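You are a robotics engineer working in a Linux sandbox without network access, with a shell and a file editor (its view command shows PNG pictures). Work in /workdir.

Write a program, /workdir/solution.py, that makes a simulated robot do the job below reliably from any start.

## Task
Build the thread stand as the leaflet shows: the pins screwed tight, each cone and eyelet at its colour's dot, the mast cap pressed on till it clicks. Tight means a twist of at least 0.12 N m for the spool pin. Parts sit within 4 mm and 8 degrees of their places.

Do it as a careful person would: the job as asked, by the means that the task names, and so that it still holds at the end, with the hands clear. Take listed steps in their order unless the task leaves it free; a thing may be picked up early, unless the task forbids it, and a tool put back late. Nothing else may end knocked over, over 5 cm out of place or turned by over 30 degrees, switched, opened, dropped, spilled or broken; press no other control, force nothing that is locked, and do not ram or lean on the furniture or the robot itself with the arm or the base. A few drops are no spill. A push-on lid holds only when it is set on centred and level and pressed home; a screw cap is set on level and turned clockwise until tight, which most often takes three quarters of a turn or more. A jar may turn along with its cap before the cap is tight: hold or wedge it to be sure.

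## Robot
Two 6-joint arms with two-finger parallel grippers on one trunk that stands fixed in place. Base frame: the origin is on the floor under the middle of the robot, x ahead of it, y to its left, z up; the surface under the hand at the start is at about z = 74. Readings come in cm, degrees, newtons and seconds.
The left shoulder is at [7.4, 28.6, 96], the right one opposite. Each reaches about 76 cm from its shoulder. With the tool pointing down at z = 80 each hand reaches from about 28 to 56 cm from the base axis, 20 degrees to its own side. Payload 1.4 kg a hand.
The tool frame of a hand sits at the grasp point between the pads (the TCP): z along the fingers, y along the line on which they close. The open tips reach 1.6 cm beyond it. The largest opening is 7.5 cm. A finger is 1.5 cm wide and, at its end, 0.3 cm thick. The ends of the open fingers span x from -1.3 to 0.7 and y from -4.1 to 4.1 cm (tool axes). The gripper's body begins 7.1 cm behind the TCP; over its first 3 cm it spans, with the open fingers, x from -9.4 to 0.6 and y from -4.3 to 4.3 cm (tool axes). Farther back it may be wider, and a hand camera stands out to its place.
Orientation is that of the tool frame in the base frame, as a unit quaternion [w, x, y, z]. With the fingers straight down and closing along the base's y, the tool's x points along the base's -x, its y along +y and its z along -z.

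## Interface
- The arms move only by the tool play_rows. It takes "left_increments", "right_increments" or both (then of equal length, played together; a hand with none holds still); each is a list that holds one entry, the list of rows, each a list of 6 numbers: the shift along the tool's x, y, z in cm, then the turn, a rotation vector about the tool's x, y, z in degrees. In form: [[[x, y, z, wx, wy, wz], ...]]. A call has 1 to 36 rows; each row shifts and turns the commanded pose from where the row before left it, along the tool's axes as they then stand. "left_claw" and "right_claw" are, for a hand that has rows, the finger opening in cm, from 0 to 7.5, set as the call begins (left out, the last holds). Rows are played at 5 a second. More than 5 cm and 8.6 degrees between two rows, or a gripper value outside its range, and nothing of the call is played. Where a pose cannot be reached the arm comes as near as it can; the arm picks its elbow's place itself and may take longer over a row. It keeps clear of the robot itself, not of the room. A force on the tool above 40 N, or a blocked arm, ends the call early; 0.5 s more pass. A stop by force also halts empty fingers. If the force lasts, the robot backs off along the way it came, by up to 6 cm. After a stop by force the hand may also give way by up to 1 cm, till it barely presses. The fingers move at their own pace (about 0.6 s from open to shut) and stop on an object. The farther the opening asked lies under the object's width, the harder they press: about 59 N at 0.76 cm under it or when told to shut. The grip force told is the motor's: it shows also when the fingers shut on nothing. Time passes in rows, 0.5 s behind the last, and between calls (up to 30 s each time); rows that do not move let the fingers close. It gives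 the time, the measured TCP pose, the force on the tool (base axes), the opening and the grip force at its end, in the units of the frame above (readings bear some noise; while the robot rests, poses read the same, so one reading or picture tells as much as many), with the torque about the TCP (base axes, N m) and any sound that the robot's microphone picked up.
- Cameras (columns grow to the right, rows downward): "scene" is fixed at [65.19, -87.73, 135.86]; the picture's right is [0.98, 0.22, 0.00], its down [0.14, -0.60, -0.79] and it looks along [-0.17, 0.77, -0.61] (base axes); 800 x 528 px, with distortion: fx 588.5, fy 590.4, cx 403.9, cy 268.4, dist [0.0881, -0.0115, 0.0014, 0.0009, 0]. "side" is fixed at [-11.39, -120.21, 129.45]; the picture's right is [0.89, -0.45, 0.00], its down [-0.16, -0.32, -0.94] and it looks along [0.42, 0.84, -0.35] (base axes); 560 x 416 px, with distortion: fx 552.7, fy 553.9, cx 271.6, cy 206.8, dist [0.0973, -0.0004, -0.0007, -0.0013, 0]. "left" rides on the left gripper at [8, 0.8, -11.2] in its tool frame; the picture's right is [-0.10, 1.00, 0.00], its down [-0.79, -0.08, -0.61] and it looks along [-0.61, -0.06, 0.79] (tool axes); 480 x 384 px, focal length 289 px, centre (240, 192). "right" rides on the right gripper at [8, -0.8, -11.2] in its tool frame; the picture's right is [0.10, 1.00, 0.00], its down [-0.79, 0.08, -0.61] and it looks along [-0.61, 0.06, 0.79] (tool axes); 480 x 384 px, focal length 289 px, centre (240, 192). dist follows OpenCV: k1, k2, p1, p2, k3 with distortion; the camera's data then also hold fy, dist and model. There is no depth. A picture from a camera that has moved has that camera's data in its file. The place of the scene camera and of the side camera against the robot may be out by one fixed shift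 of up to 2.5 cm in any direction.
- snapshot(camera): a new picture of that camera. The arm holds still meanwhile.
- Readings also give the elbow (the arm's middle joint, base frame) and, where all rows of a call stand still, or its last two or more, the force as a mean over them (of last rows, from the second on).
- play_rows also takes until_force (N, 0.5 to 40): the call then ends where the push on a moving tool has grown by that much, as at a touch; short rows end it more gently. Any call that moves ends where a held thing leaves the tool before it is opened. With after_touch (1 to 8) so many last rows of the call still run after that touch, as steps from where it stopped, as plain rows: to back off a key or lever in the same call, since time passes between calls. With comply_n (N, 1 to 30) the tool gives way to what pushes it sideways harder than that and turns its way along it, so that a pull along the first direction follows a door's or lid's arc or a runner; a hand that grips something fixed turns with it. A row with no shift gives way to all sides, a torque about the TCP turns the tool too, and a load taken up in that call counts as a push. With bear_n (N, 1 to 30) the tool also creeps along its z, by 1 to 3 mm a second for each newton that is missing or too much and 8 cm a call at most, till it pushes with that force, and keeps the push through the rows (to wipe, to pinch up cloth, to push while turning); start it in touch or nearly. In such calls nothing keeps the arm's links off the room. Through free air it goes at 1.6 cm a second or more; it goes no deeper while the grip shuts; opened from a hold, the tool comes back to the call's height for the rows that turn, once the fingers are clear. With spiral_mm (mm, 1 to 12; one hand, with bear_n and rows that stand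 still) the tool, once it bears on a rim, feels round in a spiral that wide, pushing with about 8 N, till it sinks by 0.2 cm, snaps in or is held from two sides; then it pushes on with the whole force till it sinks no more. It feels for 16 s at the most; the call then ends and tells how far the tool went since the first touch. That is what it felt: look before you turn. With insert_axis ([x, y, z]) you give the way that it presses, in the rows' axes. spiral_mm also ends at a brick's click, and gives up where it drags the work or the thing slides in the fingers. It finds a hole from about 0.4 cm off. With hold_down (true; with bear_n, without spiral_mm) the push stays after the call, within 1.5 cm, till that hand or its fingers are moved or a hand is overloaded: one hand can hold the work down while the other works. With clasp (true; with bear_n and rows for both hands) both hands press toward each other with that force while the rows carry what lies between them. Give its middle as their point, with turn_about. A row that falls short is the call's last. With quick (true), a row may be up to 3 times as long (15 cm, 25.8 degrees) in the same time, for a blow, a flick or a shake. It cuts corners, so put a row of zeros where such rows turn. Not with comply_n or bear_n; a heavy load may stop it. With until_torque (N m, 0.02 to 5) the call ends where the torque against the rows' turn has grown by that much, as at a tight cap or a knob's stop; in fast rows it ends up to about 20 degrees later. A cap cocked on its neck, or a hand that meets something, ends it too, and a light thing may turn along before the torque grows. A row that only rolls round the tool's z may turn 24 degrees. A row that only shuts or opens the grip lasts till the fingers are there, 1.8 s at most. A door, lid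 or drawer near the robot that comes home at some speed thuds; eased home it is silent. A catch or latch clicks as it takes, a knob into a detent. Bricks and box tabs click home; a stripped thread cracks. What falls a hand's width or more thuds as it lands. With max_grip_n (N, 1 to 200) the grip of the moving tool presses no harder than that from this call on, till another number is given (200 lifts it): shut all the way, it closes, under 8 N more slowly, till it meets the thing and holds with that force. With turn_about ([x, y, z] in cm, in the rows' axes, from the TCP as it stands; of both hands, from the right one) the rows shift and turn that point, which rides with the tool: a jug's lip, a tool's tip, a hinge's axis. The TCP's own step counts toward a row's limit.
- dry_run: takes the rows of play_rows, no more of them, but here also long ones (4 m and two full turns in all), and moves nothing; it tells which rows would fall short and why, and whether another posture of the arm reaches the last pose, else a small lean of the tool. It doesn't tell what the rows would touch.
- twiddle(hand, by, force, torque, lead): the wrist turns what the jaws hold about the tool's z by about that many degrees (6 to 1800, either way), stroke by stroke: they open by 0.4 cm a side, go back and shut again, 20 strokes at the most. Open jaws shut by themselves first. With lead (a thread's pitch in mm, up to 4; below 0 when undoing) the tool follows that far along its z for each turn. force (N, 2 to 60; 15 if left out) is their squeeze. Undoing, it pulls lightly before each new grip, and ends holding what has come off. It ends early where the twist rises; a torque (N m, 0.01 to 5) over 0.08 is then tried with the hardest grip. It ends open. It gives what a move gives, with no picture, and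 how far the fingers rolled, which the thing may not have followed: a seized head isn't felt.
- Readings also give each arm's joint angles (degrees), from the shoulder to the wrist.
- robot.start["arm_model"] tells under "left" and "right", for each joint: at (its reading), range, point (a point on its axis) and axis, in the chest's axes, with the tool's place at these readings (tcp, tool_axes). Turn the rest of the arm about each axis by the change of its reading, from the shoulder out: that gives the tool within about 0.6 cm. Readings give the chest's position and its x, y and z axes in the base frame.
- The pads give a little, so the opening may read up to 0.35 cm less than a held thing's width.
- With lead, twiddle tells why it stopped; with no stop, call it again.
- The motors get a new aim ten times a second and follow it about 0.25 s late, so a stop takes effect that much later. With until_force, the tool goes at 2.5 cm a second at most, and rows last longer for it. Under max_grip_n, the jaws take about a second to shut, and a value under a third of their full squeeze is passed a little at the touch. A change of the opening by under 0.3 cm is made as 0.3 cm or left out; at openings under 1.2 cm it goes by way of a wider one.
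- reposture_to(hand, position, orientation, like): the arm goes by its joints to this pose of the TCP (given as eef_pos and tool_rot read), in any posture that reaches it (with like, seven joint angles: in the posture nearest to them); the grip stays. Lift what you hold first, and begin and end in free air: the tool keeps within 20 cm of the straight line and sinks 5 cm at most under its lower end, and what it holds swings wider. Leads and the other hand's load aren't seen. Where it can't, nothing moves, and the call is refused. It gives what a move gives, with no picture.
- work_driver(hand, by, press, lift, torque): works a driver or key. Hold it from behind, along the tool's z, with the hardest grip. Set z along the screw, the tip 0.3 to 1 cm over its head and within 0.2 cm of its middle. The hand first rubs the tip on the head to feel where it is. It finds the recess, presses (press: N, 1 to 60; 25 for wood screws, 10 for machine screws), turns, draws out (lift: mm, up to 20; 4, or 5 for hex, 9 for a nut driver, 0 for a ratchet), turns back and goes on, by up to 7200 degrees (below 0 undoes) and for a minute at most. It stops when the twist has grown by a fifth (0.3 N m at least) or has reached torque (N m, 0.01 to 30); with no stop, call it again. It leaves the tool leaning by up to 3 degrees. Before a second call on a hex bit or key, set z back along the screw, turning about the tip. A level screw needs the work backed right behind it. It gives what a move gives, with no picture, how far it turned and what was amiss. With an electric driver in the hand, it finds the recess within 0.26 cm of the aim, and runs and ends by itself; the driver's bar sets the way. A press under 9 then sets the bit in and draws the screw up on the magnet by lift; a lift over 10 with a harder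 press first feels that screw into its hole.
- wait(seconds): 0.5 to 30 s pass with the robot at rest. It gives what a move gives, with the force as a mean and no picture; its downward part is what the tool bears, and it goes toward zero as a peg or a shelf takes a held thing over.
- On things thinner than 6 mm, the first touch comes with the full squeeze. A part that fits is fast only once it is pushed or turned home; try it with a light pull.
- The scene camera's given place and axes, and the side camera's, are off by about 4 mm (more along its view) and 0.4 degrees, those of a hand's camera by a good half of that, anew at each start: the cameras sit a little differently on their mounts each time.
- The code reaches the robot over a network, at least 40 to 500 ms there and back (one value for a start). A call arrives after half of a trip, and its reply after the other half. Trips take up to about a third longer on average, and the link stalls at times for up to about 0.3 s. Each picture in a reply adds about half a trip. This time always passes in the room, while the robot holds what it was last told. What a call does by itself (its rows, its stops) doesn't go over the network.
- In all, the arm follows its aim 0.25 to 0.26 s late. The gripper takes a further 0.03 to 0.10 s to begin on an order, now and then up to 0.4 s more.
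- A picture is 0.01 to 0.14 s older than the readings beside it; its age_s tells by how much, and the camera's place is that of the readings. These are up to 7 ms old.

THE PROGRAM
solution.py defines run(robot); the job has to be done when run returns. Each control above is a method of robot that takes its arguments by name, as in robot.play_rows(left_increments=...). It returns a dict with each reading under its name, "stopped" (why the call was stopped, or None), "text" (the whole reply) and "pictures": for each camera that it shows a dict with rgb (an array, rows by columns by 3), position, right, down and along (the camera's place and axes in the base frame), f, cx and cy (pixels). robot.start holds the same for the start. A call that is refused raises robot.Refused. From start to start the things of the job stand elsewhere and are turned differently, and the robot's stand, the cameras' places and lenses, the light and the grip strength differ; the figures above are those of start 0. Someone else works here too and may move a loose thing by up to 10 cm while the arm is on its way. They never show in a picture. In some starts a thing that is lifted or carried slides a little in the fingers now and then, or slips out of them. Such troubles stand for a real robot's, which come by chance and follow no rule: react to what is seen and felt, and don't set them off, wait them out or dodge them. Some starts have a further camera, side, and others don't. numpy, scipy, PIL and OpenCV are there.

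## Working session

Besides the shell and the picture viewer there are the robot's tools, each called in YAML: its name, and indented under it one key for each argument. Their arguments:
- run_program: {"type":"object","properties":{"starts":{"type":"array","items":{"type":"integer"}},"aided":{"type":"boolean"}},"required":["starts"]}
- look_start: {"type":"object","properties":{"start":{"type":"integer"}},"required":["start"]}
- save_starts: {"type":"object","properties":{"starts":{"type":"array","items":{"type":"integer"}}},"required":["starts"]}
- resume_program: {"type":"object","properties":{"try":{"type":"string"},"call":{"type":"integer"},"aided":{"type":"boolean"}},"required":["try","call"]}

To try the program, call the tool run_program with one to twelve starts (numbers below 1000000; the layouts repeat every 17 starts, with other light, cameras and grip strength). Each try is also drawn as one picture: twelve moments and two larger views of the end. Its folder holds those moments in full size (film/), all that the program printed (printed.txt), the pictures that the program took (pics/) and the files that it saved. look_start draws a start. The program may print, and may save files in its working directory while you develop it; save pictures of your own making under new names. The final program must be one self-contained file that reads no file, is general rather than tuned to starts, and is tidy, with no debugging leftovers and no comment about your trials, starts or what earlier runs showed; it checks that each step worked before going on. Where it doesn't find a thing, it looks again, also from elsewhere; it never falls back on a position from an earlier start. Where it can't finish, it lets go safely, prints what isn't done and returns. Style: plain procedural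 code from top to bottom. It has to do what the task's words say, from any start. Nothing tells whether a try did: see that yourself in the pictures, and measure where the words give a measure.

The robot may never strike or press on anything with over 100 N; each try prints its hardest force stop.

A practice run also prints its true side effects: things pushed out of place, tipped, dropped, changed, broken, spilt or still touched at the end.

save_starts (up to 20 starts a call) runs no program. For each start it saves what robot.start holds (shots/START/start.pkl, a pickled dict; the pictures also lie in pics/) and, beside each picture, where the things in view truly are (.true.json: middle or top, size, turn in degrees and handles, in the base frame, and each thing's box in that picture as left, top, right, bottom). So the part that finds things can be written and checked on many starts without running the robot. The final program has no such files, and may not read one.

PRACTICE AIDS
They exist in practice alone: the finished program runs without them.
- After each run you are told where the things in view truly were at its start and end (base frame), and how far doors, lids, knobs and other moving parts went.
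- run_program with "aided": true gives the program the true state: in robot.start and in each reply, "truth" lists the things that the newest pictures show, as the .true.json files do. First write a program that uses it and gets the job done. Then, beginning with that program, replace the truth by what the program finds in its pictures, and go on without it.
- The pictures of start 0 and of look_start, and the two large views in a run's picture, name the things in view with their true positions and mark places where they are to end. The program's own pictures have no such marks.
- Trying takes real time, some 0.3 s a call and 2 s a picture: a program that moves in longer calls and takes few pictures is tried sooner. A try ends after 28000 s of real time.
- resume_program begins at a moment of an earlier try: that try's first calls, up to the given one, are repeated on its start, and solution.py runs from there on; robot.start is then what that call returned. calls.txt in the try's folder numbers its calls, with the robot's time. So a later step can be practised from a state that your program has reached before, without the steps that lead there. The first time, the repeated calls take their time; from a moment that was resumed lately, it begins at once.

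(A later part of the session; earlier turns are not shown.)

run_program:
  starts: [176,177,178,179,180,181,182,183]
  aided: false

```text
start 176: the program ran to its end; ended at 2501 s after 1279 calls; force stops 0; side effects: none; picture: runs/062_start176/film.png
truly, at the start (base frame, cm): thread stand base middle [59.7, -6.9, 76.2], turned -91.0 degrees; cone holder middle [78.5, 24.8, 76.2], turned 115.0 degrees; thread cone middle [59.1, -29.2, 79.5], turned -6.0 degrees; cone holder middle [45.0, 6.8, 76.2], turned 82.0 degrees; thread cone middle [53.3, -47.2, 79.5], turned -7.0 degrees; cone holder middle [55.9, 37.8, 76.2], turned -115.0 degrees; thread cone middle [69.5, -32.5, 79.5], turned -94.0 degrees; cone holder middle [43.7, 44.1, 76.2], turned -53.0 degrees; thread cone middle [51.5, -30.0, 79.5], turned -175.0 degrees; mast tube middle [42.2, -32.5, 81.0], turned -80.0 degrees; mast extension middle [43.3, -38.8, 81.1], turned -80.0 degrees; thread guide middle [40.1, -11.7, 74.7], turned -75.0 degrees; spool pin middle [55.3, 18.2, 74.7], turned -6.0 degrees; spool pin middle [48.1, 25.1, 74.7], turned -90.0 degrees; spool pin middle [38.5, 20.5, 74.7], turned -19.0 degrees; spool pin middle [36.0, 29.9, 74.7], turned -87.0 degrees
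truly, at the end (base frame, cm): thread stand base middle [55.6, -7.6, 76.2], turned -91.0 degrees; cone holder middle [54.7, -19.5, 79.2], turned 70.0 degrees; thread cone middle [55.2, 4.4, 82.8], turned 24.0 degrees; cone holder middle [54.8, -11.6, 79.2], turned 85.0 degrees; thread cone middle [55.0, -3.6, 82.8], turned 83.0 degrees; cone holder middle [55.0, -3.6, 79.2], turned -163.0 degrees; thread cone middle [54.9, -11.6, 82.8], turned -94.0 degrees; cone holder middle [55.1, 4.4, 79.2], turned -98.0 degrees; thread cone middle [54.7, -19.6, 82.8], turned -146.0 degrees; mast tube middle [60.0, -7.7, 81.8], turned -91.0 degrees; mast extension middle [60.0, -7.7, 92.0], turned -90.0 degrees; thread guide middle [59.6, -7.7, 96.8], turned -91.0 degrees; spool pin middle [54.8, -11.6, 79.6], turned 123.0 degrees; spool pin middle [55.1, 4.4, 79.6], turned -179.0 degrees; spool pin middle [54.6, -19.6, 79.6], turned 179.0 degrees; spool pin middle [54.9, -3.6, 79.6], turned -150.0 degrees
The cone is not in its seat; looking for it.
The thread stand is built.

start 177: the program ran to its end; ended at 1726 s after 992 calls; force stops 0; side effects: none; picture: runs/062_start177/film.png
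truly, at the start (base frame, cm): thread stand base middle [47.7, -8.0, 76.2], turned -94.0 degrees; cone holder middle [56.4, 23.2, 76.2], turned -176.0 degrees; thread cone middle [60.0, -47.0, 79.5], turned 135.0 degrees; cone holder middle [30.7, 24.5, 76.2], turned -80.0 degrees; thread cone middle [41.2, -44.5, 79.5], turned -11.0 degrees; cone holder middle [51.7, 36.3, 76.2], turned 179.0 degrees; thread cone middle [53.9, -36.0, 79.5], turned 13.0 degrees; cone holder middle [61.7, -11.5, 76.2], turned -70.0 degrees; thread cone middle [45.4, -31.2, 79.5], turned -75.0 degrees; mast tube middle [29.8, -38.3, 81.0], turned -66.0 degrees; mast extension middle [32.4, -44.2, 81.1], turned -66.0 degrees; thread guide middle [30.1, -12.0, 74.7], turned -124.0 degrees; spool pin middle [33.3, 5.7, 74.7], turned -40.0 degrees; spool pin middle [27.6, 14.5, 74.7], turned 40.0 degrees; spool pin middle [37.2, 13.6, 74.7], turned 2.0 degrees; spool pin middle [33.1, 35.1, 74.7], turned 25.0 degrees
truly, at the end (base frame, cm): thread stand base middle [47.7, -8.0, 76.2], turned -94.0 degrees; cone holder middle [47.2, -3.9, 79.2], turned 166.0 degrees; thread cone middle [47.7, 4.0, 82.8], turned -152.0 degrees; cone holder middle [46.7, -11.9, 79.2], turned -115.0 degrees; thread cone middle [47.3, -3.9, 82.8], turned 15.0 degrees; cone holder middle [47.8, 4.1, 79.2], turned 128.0 degrees; thread cone middle [46.7, -11.8, 82.8], turned 40.0 degrees; cone holder middle [46.1, -19.8, 79.2], turned -89.0 degrees; thread cone middle [46.1, -19.8, 82.8], turned -64.0 degrees; mast tube middle [52.1, -8.3, 81.8], turned 87.0 degrees; mast extension middle [52.1, -8.2, 92.0], turned 86.0 degrees; thread guide middle [51.7, -8.2, 96.8], turned -94.0 degrees; spool pin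 middle [47.7, 4.1, 79.6], turned 118.0 degrees; spool pin middle [46.6, -11.9, 79.6], turned 4.0 degrees; spool pin middle [46.1, -19.9, 79.6], turned 99.0 degrees; spool pin middle [47.2, -3.9, 79.6], turned 146.0 degrees
The pin is not in the hand; looking for it.
The thread stand is built.

start 178: the program ran to its end; ended at 2073 s after 1161 calls; force stops 0; side effects: none; picture: runs/062_start178/film.png
truly, at the start (base frame, cm): thread stand base middle [54.1, -18.2, 76.2], turned 76.0 degrees; cone holder middle [38.6, 5.1, 76.2], turned 75.0 degrees; thread cone middle [74.9, -45.0, 79.5], turned -2.0 degrees; cone holder middle [72.7, 11.2, 76.2], turned 140.0 degrees; thread cone middle [61.0, -51.0, 79.5], turned 125.0 degrees; cone holder middle [44.3, 32.9, 76.2], turned -126.0 degrees; thread cone middle [60.2, -41.4, 79.5], turned 94.0 degrees; cone holder middle [62.2, 6.1, 76.2], turned -135.0 degrees; thread cone middle [47.6, -47.8, 79.5], turned -126.0 degrees; mast tube middle [35.1, -43.3, 81.0], turned -97.0 degrees; mast extension middle [34.3, -49.6, 81.1], turned -97.0 degrees; thread guide middle [34.9, -14.0, 74.7], turned -94.0 degrees; spool pin middle [48.4, 4.2, 74.7], turned -24.0 degrees; spool pin middle [46.5, 18.6, 74.7], turned -88.0 degrees; spool pin middle [37.2, 17.1, 74.7], turned -168.0 degrees; spool pin middle [30.8, 29.9, 74.7], turned -146.0 degrees
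truly, at the end (base frame, cm): thread stand base middle [53.9, -18.1, 76.2], turned 76.0 degrees; cone holder middle [51.7, -29.9, 79.2], turned 29.0 degrees; thread cone middle [51.8, -29.9, 82.8], turned 14.0 degrees; cone holder middle [57.6, -6.6, 79.2], turned 96.0 degrees; thread cone middle [53.7, -22.1, 82.8], turned 144.0 degrees; cone holder middle [53.7, -22.1, 79.2], turned 161.0 degrees; thread cone middle [55.6, -14.3, 82.8], turned 86.0 degrees; cone holder middle [55.6, -14.4, 79.2], turned 156.0 degrees; thread cone middle [57.6, -6.5, 82.8], turned -80.0 degrees; mast tube middle [49.6, -17.0, 81.8], turned 76.0 degrees; mast extension middle [49.6, -17.0, 92.0], turned 75.0 degrees; thread guide middle [50.0, -17.1, 96.8], turned 77.0 degrees; spool pin middle [51.7, -29.9, 79.6], turned 110.0 degrees; spool pin middle [55.6, -14.4, 79.6], turned 156.0 degrees; spool pin middle [57.6, -6.6, 79.6], turned -119.0 degrees; spool pin middle [53.7, -22.2, 79.6], turned 35.0 degrees
The thread stand is built.

start 179: the program ran to its end; ended at 1951 s after 1060 calls; force stops 0; side effects: none; picture: runs/062_start179/film.png
truly, at the start (base frame, cm): thread stand base middle [53.0, -11.0, 76.2], turned -90.0 degrees; cone holder middle [30.7, -3.6, 76.2], turned -6.0 degrees; thread cone middle [59.0, -52.0, 79.5], turned -131.0 degrees; cone holder middle [71.7, 23.8, 76.2], turned -63.0 degrees; thread cone middle [42.7, -52.2, 79.5], turned -130.0 degrees; cone holder middle [59.0, 12.1, 76.2], turned 43.0 degrees; thread cone middle [66.9, -35.8, 79.5], turned 83.0 degrees; cone holder middle [40.9, 35.1, 76.2], turned -129.0 degrees; thread cone middle [51.1, -39.2, 79.5], turned -96.0 degrees; mast tube middle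 [36.4, -36.0, 81.0], turned -89.0 degrees; mast extension middle [36.4, -42.4, 81.1], turned -89.0 degrees; thread guide middle [37.6, -11.0, 74.7], turned -90.0 degrees; spool pin middle [42.1, -4.1, 74.7], turned -88.0 degrees; spool pin middle [44.7, 12.9, 74.7], turned 89.0 degrees; spool pin middle [33.6, 9.0, 74.7], turned -132.0 degrees; spool pin middle [52.8, 19.1, 74.7], turned -173.0 degrees
truly, at the end (base frame, cm): thread stand base middle [53.0, -11.0, 76.2], turned -90.0 degrees; cone holder middle [52.1, 0.9, 79.2], turned 8.0 degrees; thread cone middle [52.1, 0.9, 82.8], turned -100.0 degrees; cone holder middle [52.2, -23.0, 79.2], turned -123.0 degrees; thread cone middle [52.3, -6.9, 82.8], turned -73.0 degrees; cone holder middle [52.2, -15.0, 79.2], turned 14.0 degrees; thread cone middle [52.3, -15.0, 82.8], turned 113.0 degrees; cone holder middle [52.2, -7.0, 79.2], turned 168.0 degrees; thread cone middle [52.3, -23.1, 82.8], turned -51.0 degrees; mast tube middle [57.3, -11.0, 81.8], turned -90.0 degrees; mast extension middle [57.4, -11.0, 92.0], turned -90.0 degrees; thread guide middle [56.9, -11.0, 96.8], turned -90.0 degrees; spool pin middle [52.2, -23.0, 79.6], turned 177.0 degrees; spool pin middle [52.1, 1.0, 79.6], turned 172.0 degrees; spool pin middle [52.2, -7.0, 79.6], turned 98.0 degrees; spool pin middle [52.2, -15.0, 79.6], turned 20.0 degrees
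The thread stand is built.

start 180: the program ran to its end; ended at 2091 s after 1095 calls; force stops 0; side effects: none; picture: runs/062_start180/film.png
truly, at the start (base frame, cm): thread stand base middle [51.7, -10.1, 76.2], turned -96.0 degrees; cone holder middle [49.6, 25.3, 76.2], turned -66.0 degrees; thread cone middle [58.1, -45.0, 79.5], turned -51.0 degrees; cone holder middle [69.7, 6.1, 76.2], turned -48.0 degrees; thread cone middle [48.4, -60.4, 79.5], turned -66.0 degrees; cone holder middle [37.2, 5.0, 76.2], turned 135.0 degrees; thread cone middle [54.7, -32.5, 79.5], turned -69.0 degrees; cone holder middle [65.0, 30.2, 76.2], turned -109.0 degrees; thread cone middle [47.1, -42.4, 79.5], turned 111.0 degrees; mast tube middle [29.8, -41.2, 81.0], turned -66.0 degrees; mast extension middle [32.4, -47.1, 81.1], turned -66.0 degrees; thread guide middle [26.1, -4.1, 74.7], turned 88.0 degrees; spool pin middle [36.6, -7.7, 74.7], turned 35.0 degrees; spool pin middle [32.2, 14.7, 74.7], turned 148.0 degrees; spool pin middle [30.3, 19.3, 74.7], turned -147.0 degrees; spool pin middle [33.9, 26.7, 74.7], turned 15.0 degrees
truly, at the end (base frame, cm): thread stand base middle [51.6, -10.1, 76.2], turned -96.0 degrees; cone holder middle [52.1, 2.0, 79.2], turned -88.0 degrees; thread cone middle [52.2, 2.0, 82.8], turned 3.0 degrees; cone holder middle [49.6, -22.0, 79.2], turned -113.0 degrees; thread cone middle [51.1, -6.0, 82.8], turned -28.0 degrees; cone holder middle [51.2, -6.0, 79.2], turned 112.0 degrees; thread cone middle [50.4, -14.0, 82.8], turned -46.0 degrees; cone holder middle [50.5, -14.0, 79.2], turned -145.0 degrees; thread cone middle [49.6, -22.0, 82.8], turned 148.0 degrees; mast tube middle [56.0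, -10.5, 81.8], turned -96.0 degrees; mast extension middle [56.0, -10.5, 92.0], turned 84.0 degrees; thread guide middle [55.6, -10.5, 96.8], turned -95.0 degrees; spool pin middle [52.1, 2.0, 79.6], turned -103.0 degrees; spool pin middle [49.6, -21.9, 79.6], turned 105.0 degrees; spool pin middle [51.3, -6.0, 79.6], turned 119.0 degrees; mast cap middle [56.0, -10.5, 98.5], turned -33.0 degrees
The thread stand is built.

start 181: the program ran to its end; ended at 1971 s after 1056 calls; force stops 0; side effects: none; picture: runs/062_start181/film.png
truly, at the start (base frame, cm): thread stand base middle [53.3, -10.9, 76.2], turned -87.0 degrees; cone holder middle [70.1, 17.5, 76.2], turned 62.0 degrees; thread cone middle [57.6, -56.9, 79.5], turned -165.0 degrees; cone holder middle [41.5, 28.9, 76.2], turned -85.0 degrees; thread cone middle [47.3, -53.8, 79.5], turned -23.0 degrees; cone holder middle [63.7, 29.0, 76.2], turned -138.0 degrees; thread cone middle [52.3, -35.4, 79.5], turned 103.0 degrees; cone holder middle [28.5, 38.8, 76.2], turned 62.0 degrees; thread cone middle [43.7, -36.7, 79.5], turned -66.0 degrees; mast tube middle [29.1, -42.8, 81.0], turned -65.0 degrees; mast extension middle [31.8, -48.6, 81.1], turned -65.0 degrees; thread guide middle [25.4, -15.0, 74.7], turned 99.0 degrees; spool pin middle [35.9, -3.1, 74.7], turned 161.0 degrees; spool pin middle [43.9, 13.1, 74.7], turned 54.0 degrees; spool pin middle [32.5, 17.7, 74.7], turned 100.0 degrees; spool pin middle [29.3, 27.4, 74.7], turned -174.0 degrees
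truly, at the end (base frame, cm): thread stand base middle [52.7, -11.0, 76.2], turned -85.0 degrees; cone holder middle [52.9, -23.1, 79.2], turned 6.0 degrees; thread cone middle [50.8, 0.9, 82.8], turned -115.0 degrees; cone holder middle [50.8, 0.8, 79.2], turned -124.0 degrees; thread cone middle [51.5, -7.1, 82.8], turned 35.0 degrees; cone holder middle [51.6, -7.1, 79.2], turned 159.0 degrees; thread cone middle [52.3, -15.0, 82.8], turned 136.0 degrees; cone holder middle [52.3, -15.1, 79.2], turned -53.0 degrees; thread cone middle [53.0, -23.1, 82.8], turned -44.0 degrees; mast tube middle [57.0, -10.7, 81.8], turned -85.0 degrees; mast extension middle [57.0, -10.6, 92.0], turned -85.0 degrees; thread guide middle [56.6, -10.7, 96.8], turned -85.0 degrees; spool pin middle [50.8, 0.9, 79.6], turned -121.0 degrees; spool pin middle [51.5, -7.1, 79.6], turned 122.0 degrees; spool pin middle [52.2, -15.1, 79.6], turned 47.0 degrees; spool pin middle [52.9, -23.1, 79.6], turned 131.0 degrees
The thread stand is built.

start 182: the program ran to its end; ended at 1853 s after 1006 calls; force stops 0; side effects: none; picture: runs/062_start182/film.png
truly, at the start (base frame, cm): thread stand base middle [52.8, -10.1, 76.2], turned -155.0 degrees; cone holder middle [32.1, 39.4, 76.2], turned -165.0 degrees; thread cone middle [58.3, -43.4, 79.5], turned -132.0 degrees; cone holder middle [44.8, 36.1, 76.2], turned -12.0 degrees; thread cone middle [45.2, -42.4, 79.5], turned -31.0 degrees; cone holder middle [55.5, 13.7, 76.2], turned 3.0 degrees; thread cone middle [65.7, -29.0, 79.5], turned 130.0 degrees; cone holder middle [67.9, 13.3, 76.2], turned 52.0 degrees; thread cone middle [44.2, -29.7, 79.5], turned -110.0 degrees; mast tube middle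 [33.0, -36.1, 81.0], turned -88.0 degrees; mast extension middle [33.2, -42.5, 81.1], turned -88.0 degrees; thread guide middle [29.6, 0.2, 74.7], turned 85.0 degrees; spool pin middle [38.9, 13.5, 74.7], turned -107.0 degrees; spool pin middle [32.5, 22.2, 74.7], turned 65.0 degrees; spool pin middle [50.9, 25.2, 74.7], turned 132.0 degrees; spool pin middle [28.9, 27.4, 74.7], turned -85.0 degrees
truly, at the end (base frame, cm): thread stand base middle [48.4, -12.8, 76.2], turned -156.0 degrees; cone holder middle [44.5, -13.7, 79.2], turned 100.0 degrees; thread cone middle [59.0, -7.1, 82.8], turned -78.0 degrees; cone holder middle [51.7, -10.4, 79.2], turned -62.0 degrees; thread cone middle [51.7, -10.3, 82.8], turned 9.0 degrees; cone holder middle [58.9, -7.1, 79.2], turned -29.0 degrees; thread cone middle [44.5, -13.6, 82.8], turned 157.0 degrees; cone holder middle [37.2, -17.0, 79.2], turned 16.0 degrees; thread cone middle [37.2, -16.9, 82.8], turned -84.0 degrees; mast tube middle [50.2, -16.8, 81.8], turned 25.0 degrees; mast extension middle [50.2, -16.8, 92.0], turned 24.0 degrees; thread guide middle [50.0, -16.4, 96.8], turned -156.0 degrees; spool pin middle [59.0, -7.1, 79.6], turned 175.0 degrees; spool pin middle [51.7, -10.4, 79.6], turned 110.0 degrees; spool pin middle [37.1, -17.0, 79.6], turned 35.0 degrees; spool pin middle [44.4, -13.7, 79.6], turned 110.0 degrees
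The pin is not in the hand; looking for it.
The thread stand is built.

start 183: the program ran to its end; ended at 1782 s after 1015 calls; force stops 0; side effects: none; picture: runs/062_start183/film.png
truly, at the start (base frame, cm): thread stand base middle [53.0, -11.9, 76.2], turned -89.0 degrees; cone holder middle [66.9, -14.0, 76.2], turned 19.0 degrees; thread cone middle [57.0, -49.6, 79.5], turned 40.0 degrees; cone holder middle [65.2, 16.8, 76.2], turned -133.0 degrees; thread cone middle [56.8, -60.0, 79.5], turned -4.0 degrees; cone holder middle [36.5, 37.2, 76.2], turned -162.0 degrees; thread cone middle [65.3, -34.3, 79.5], turned 148.0 degrees; cone holder middle [51.7, 13.5, 76.2], turned -135.0 degrees; thread cone middle [49.9, -40.0, 79.5], turned 76.0 degrees; mast tube middle [36.5, -37.8, 81.0], turned -73.0 degrees; mast extension middle [38.4, -43.9, 81.1], turned -73.0 degrees; thread guide middle [39.1, -14.3, 74.7], turned 82.0 degrees; spool pin middle [35.3, 3.2, 74.7], turned -175.0 degrees; spool pin middle [36.4, 11.0, 74.7], turned -174.0 degrees; spool pin middle [40.4, 19.7, 74.7], turned -136.0 degrees; spool pin middle [55.8, 27.5, 74.7], turned -77.0 degrees
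truly, at the end (base frame, cm): thread stand base middle [52.7, -11.9, 76.2], turned -88.0 degrees; cone holder middle [52.0, -15.9, 79.2], turned 5.0 degrees; thread cone middle [51.6, 0.0, 82.8], turned 70.0 degrees; cone holder middle [52.2, -23.9, 79.2], turned 170.0 degrees; thread cone middle [51.8, -8.0, 82.8], turned 56.0 degrees; cone holder middle [51.6, 0.1, 79.2], turned 155.0 degrees; thread cone middle [52.0, -15.8, 82.8], turned 167.0 degrees; cone holder middle [51.8, -7.9, 79.2], turned -165.0 degrees; thread cone middle [52.3, -23.9, 82.8], turned 108.0 degrees; mast tube middle [57.1, -11.8, 81.8], turned -88.0 degrees; mast extension middle [57.1, -11.8, 92.0], turned -87.0 degrees; thread guide middle [56.6, -11.8, 96.8], turned -88.0 degrees; spool pin middle [52.0, -15.9, 79.6], turned -166.0 degrees; spool pin middle [51.8, -7.9, 79.6], turned 169.0 degrees; spool pin middle [51.5, 0.1, 79.6], turned 175.0 degrees; spool pin middle [52.3, -23.9, 79.6], turned 110.0 degrees
The pin is not in the hand; looking for it.
The thread stand is built.
```

View /workdir/runs/062_start176/film.png

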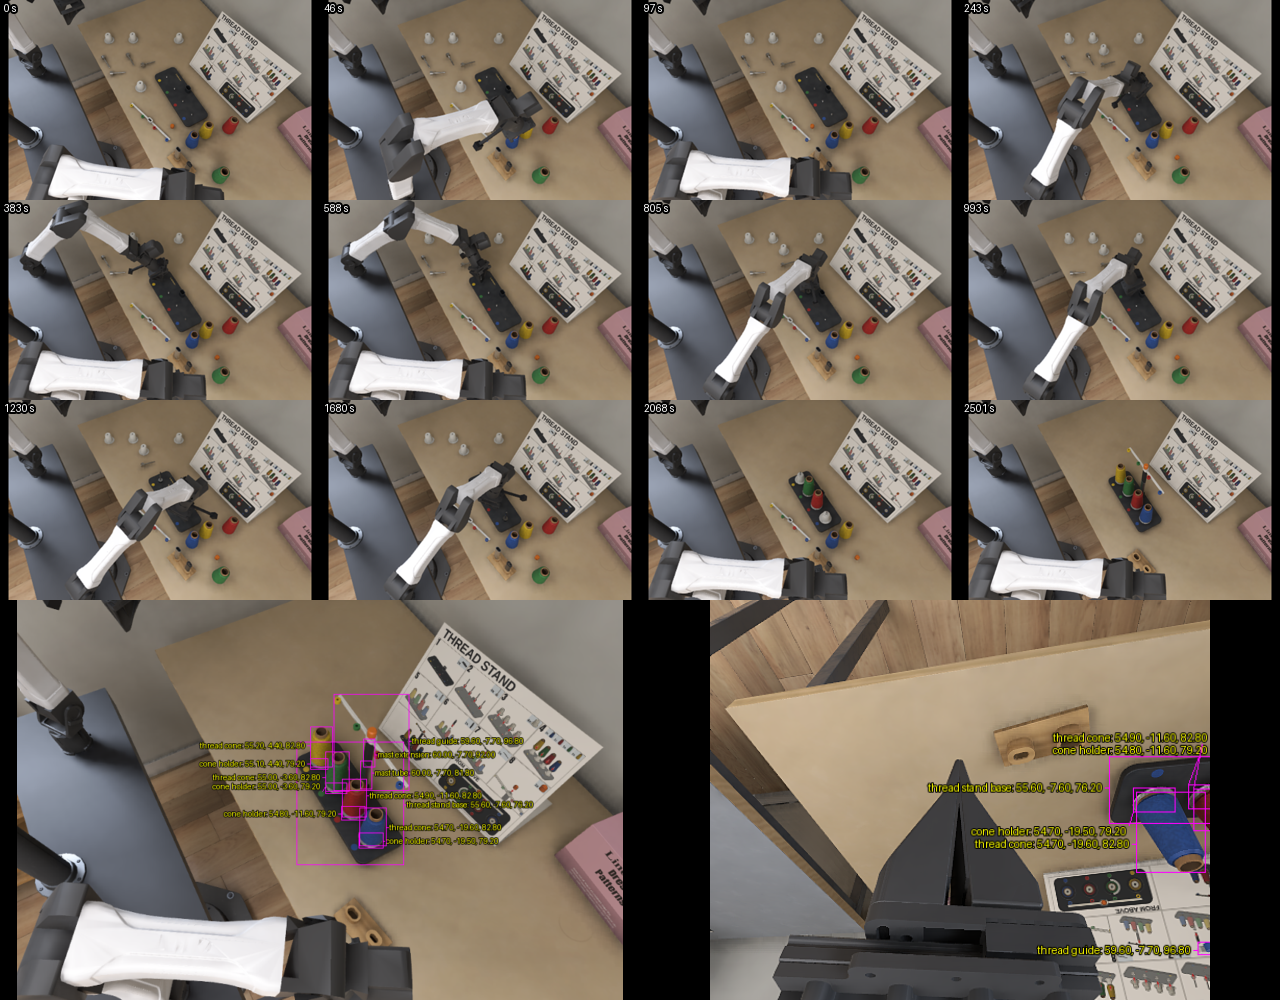

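```bash
cd /workdir; ls runs/062_start176 runs/062_start176/film | head -40; cat pm.py; tail -5 runs/062_start176/calls.txt; ls runs/062_start176/pics | tail -6
```

```text
runs/062_start176:
calls.txt
film
film.png
pics
printed.txt
solution.py

runs/062_start176/film:
00_0s.png
01_46s.png
02_97s.png
03_243s.png
04_383s.png
05_588s.png
06_805s.png
07_993s.png
08_1230s.png
09_1680s.png
10_2068s.png
11_2501s.png
# pm.py cols scale RUN_startN i,j,k  (i = ordinal of the snapshot, 1-based; negative from the end)
import sys,glob,cv2,numpy as np,os
run=sys.argv[3]; F=sorted(glob.glob(f'runs/{run}/pics/*.png'),key=lambda f:int(os.path.basename(f).split('_')[0]))
S=[l.split() for l in open(f'runs/{run}/calls.txt') if 'snapshot' in l]
F=F[len(F)-len(S):]
ims=[]
for i in sys.argv[4].split(','):
    i=int(i); k=i-1 if i>0 else i
    im=cv2.resize(cv2.imread(F[k]),None,fx=float(sys.argv[2]),fy=float(sys.argv[2]),interpolation=cv2.INTER_AREA); im=im[:int(im.shape[0]*300/384)].copy()
    cv2.putText(im,f"{i} {os.path.basename(F[k])} t={S[k][1]}",(4,14),0,.5,(0,0,255),1); ims.append(im)
c=int(sys.argv[1]); ims+=[ims[0]*0]*(-len(ims)%c)
cv2.imwrite('v/a.png',np.vstack([np.hstack(ims[i:i+c]) for i in range(0,len(ims),c)]))
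1275 2489.6 s play_rows
1276 2490.0 s snapshot
1277 2494.3 s play_rows
1278 2494.6 s snapshot
1279 2500.9 s play_rows
979_left.json
979_left.png
995_left.json
995_left.png
998_left.json
998_left.png
```

```bash
cd /workdir; cmp solution.py old/final14.py && cmp solution.py runs/062_start176/solution.py && echo same; cat > ends.py <<'E'
# ends.py RUN : last hand-camera pictures of every try -> v/a.png
import sys,glob,cv2,numpy as np,os
rows=[]
for d in sorted(glob.glob(f'runs/{sys.argv[1]}_start*')):
    F=sorted(glob.glob(d+'/pics/*.png'),key=lambda f:int(os.path.basename(f).split('_')[0]))
    for f in F[-2:]:
        im=cv2.imread(f)[:300].copy(); im=cv2.resize(im,None,fx=.85,fy=.85,interpolation=cv2.INTER_AREA)
        cv2.putText(im,d[-3:]+' '+os.path.basename(f),(4,14),0,.5,(0,0,255),1); rows.append(im)
rows+=[rows[0]*0]*(-len(rows)%4)
cv2.imwrite('v/a.png',np.vstack([np.hstack(rows[i:i+4]) for i in range(0,len(rows),4)]))
E
python3 ends.py 062; head -3 runs/062_start176/calls.txt
```

```text
same
1 1.4 s play_rows
2 1.8 s snapshot
3 2.4 s snapshot
```

View /workdir/v/a.png

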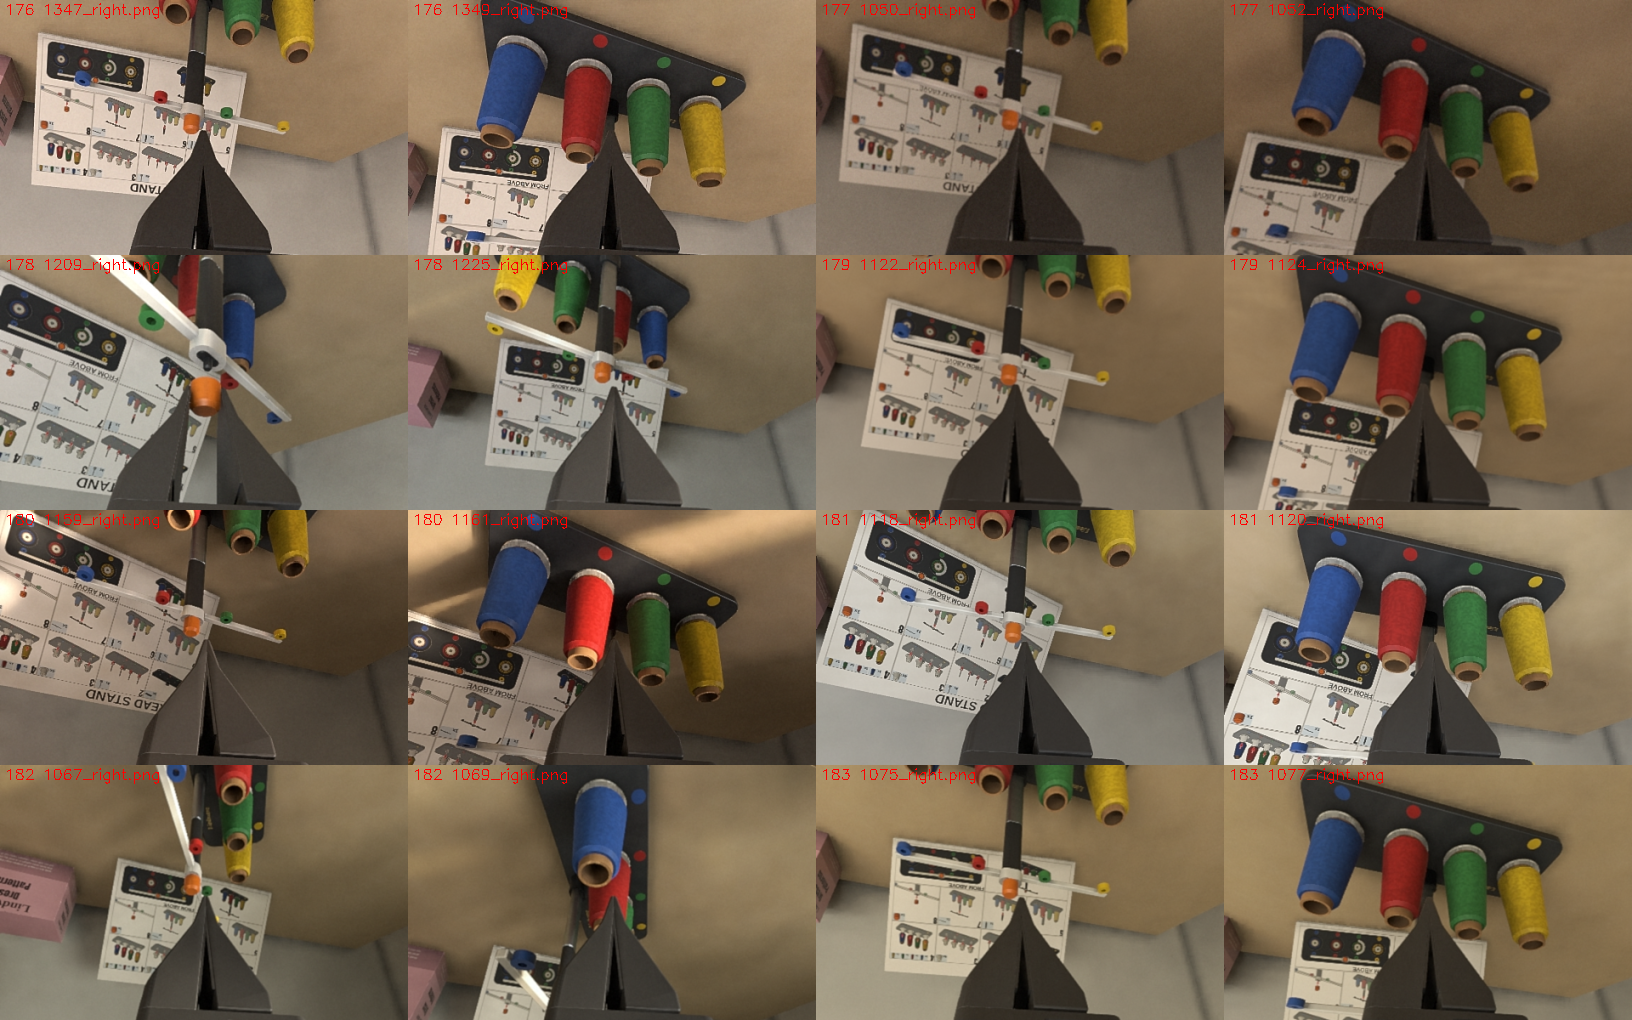

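```bash
cd /workdir && grep snapshot runs/062_start176/calls.txt | awk '{print NR":"$2}' | awk -F: '$2>1930' | tr '\n' ' ' | head -c 1500; echo; N=$(grep snapshot runs/062_start176/calls.txt | awk '$2>1985 && $2<2290 {print NR}' | paste -sd,); echo $N; python3 pm.py 7 .5 062_start176 $N
```

```text
83:1938.4 84:1954.9 85:1957.1 86:1973.8 87:2001.0 88:2014.5 89:2016.7 90:2033.0 91:2060.9 92:2073.1 93:2075.6 94:2091.6 95:2118.1 96:2131.1 97:2133.3 98:2148.2 99:2168.5 100:2183.8 101:2186.2 102:2202.5 103:2220.9 104:2232.4 105:2235.0 106:2253.5 107:2271.8 108:2275.7 109:2279.3 110:2284.3 111:2297.2 112:2308.1 113:2322.9 114:2325.2 115:2340.2 116:2343.4 117:2364.0 118:2368.9 119:2384.1 120:2398.7 121:2417.3 122:2422.4 123:2429.7 124:2445.1 125:2452.7 126:2462.2 127:2490.0 128:2494.6 
87,88,89,90,91,92,93,94,95,96,97,98,99,100,101,102,103,104,105,106,107,108,109,110
```

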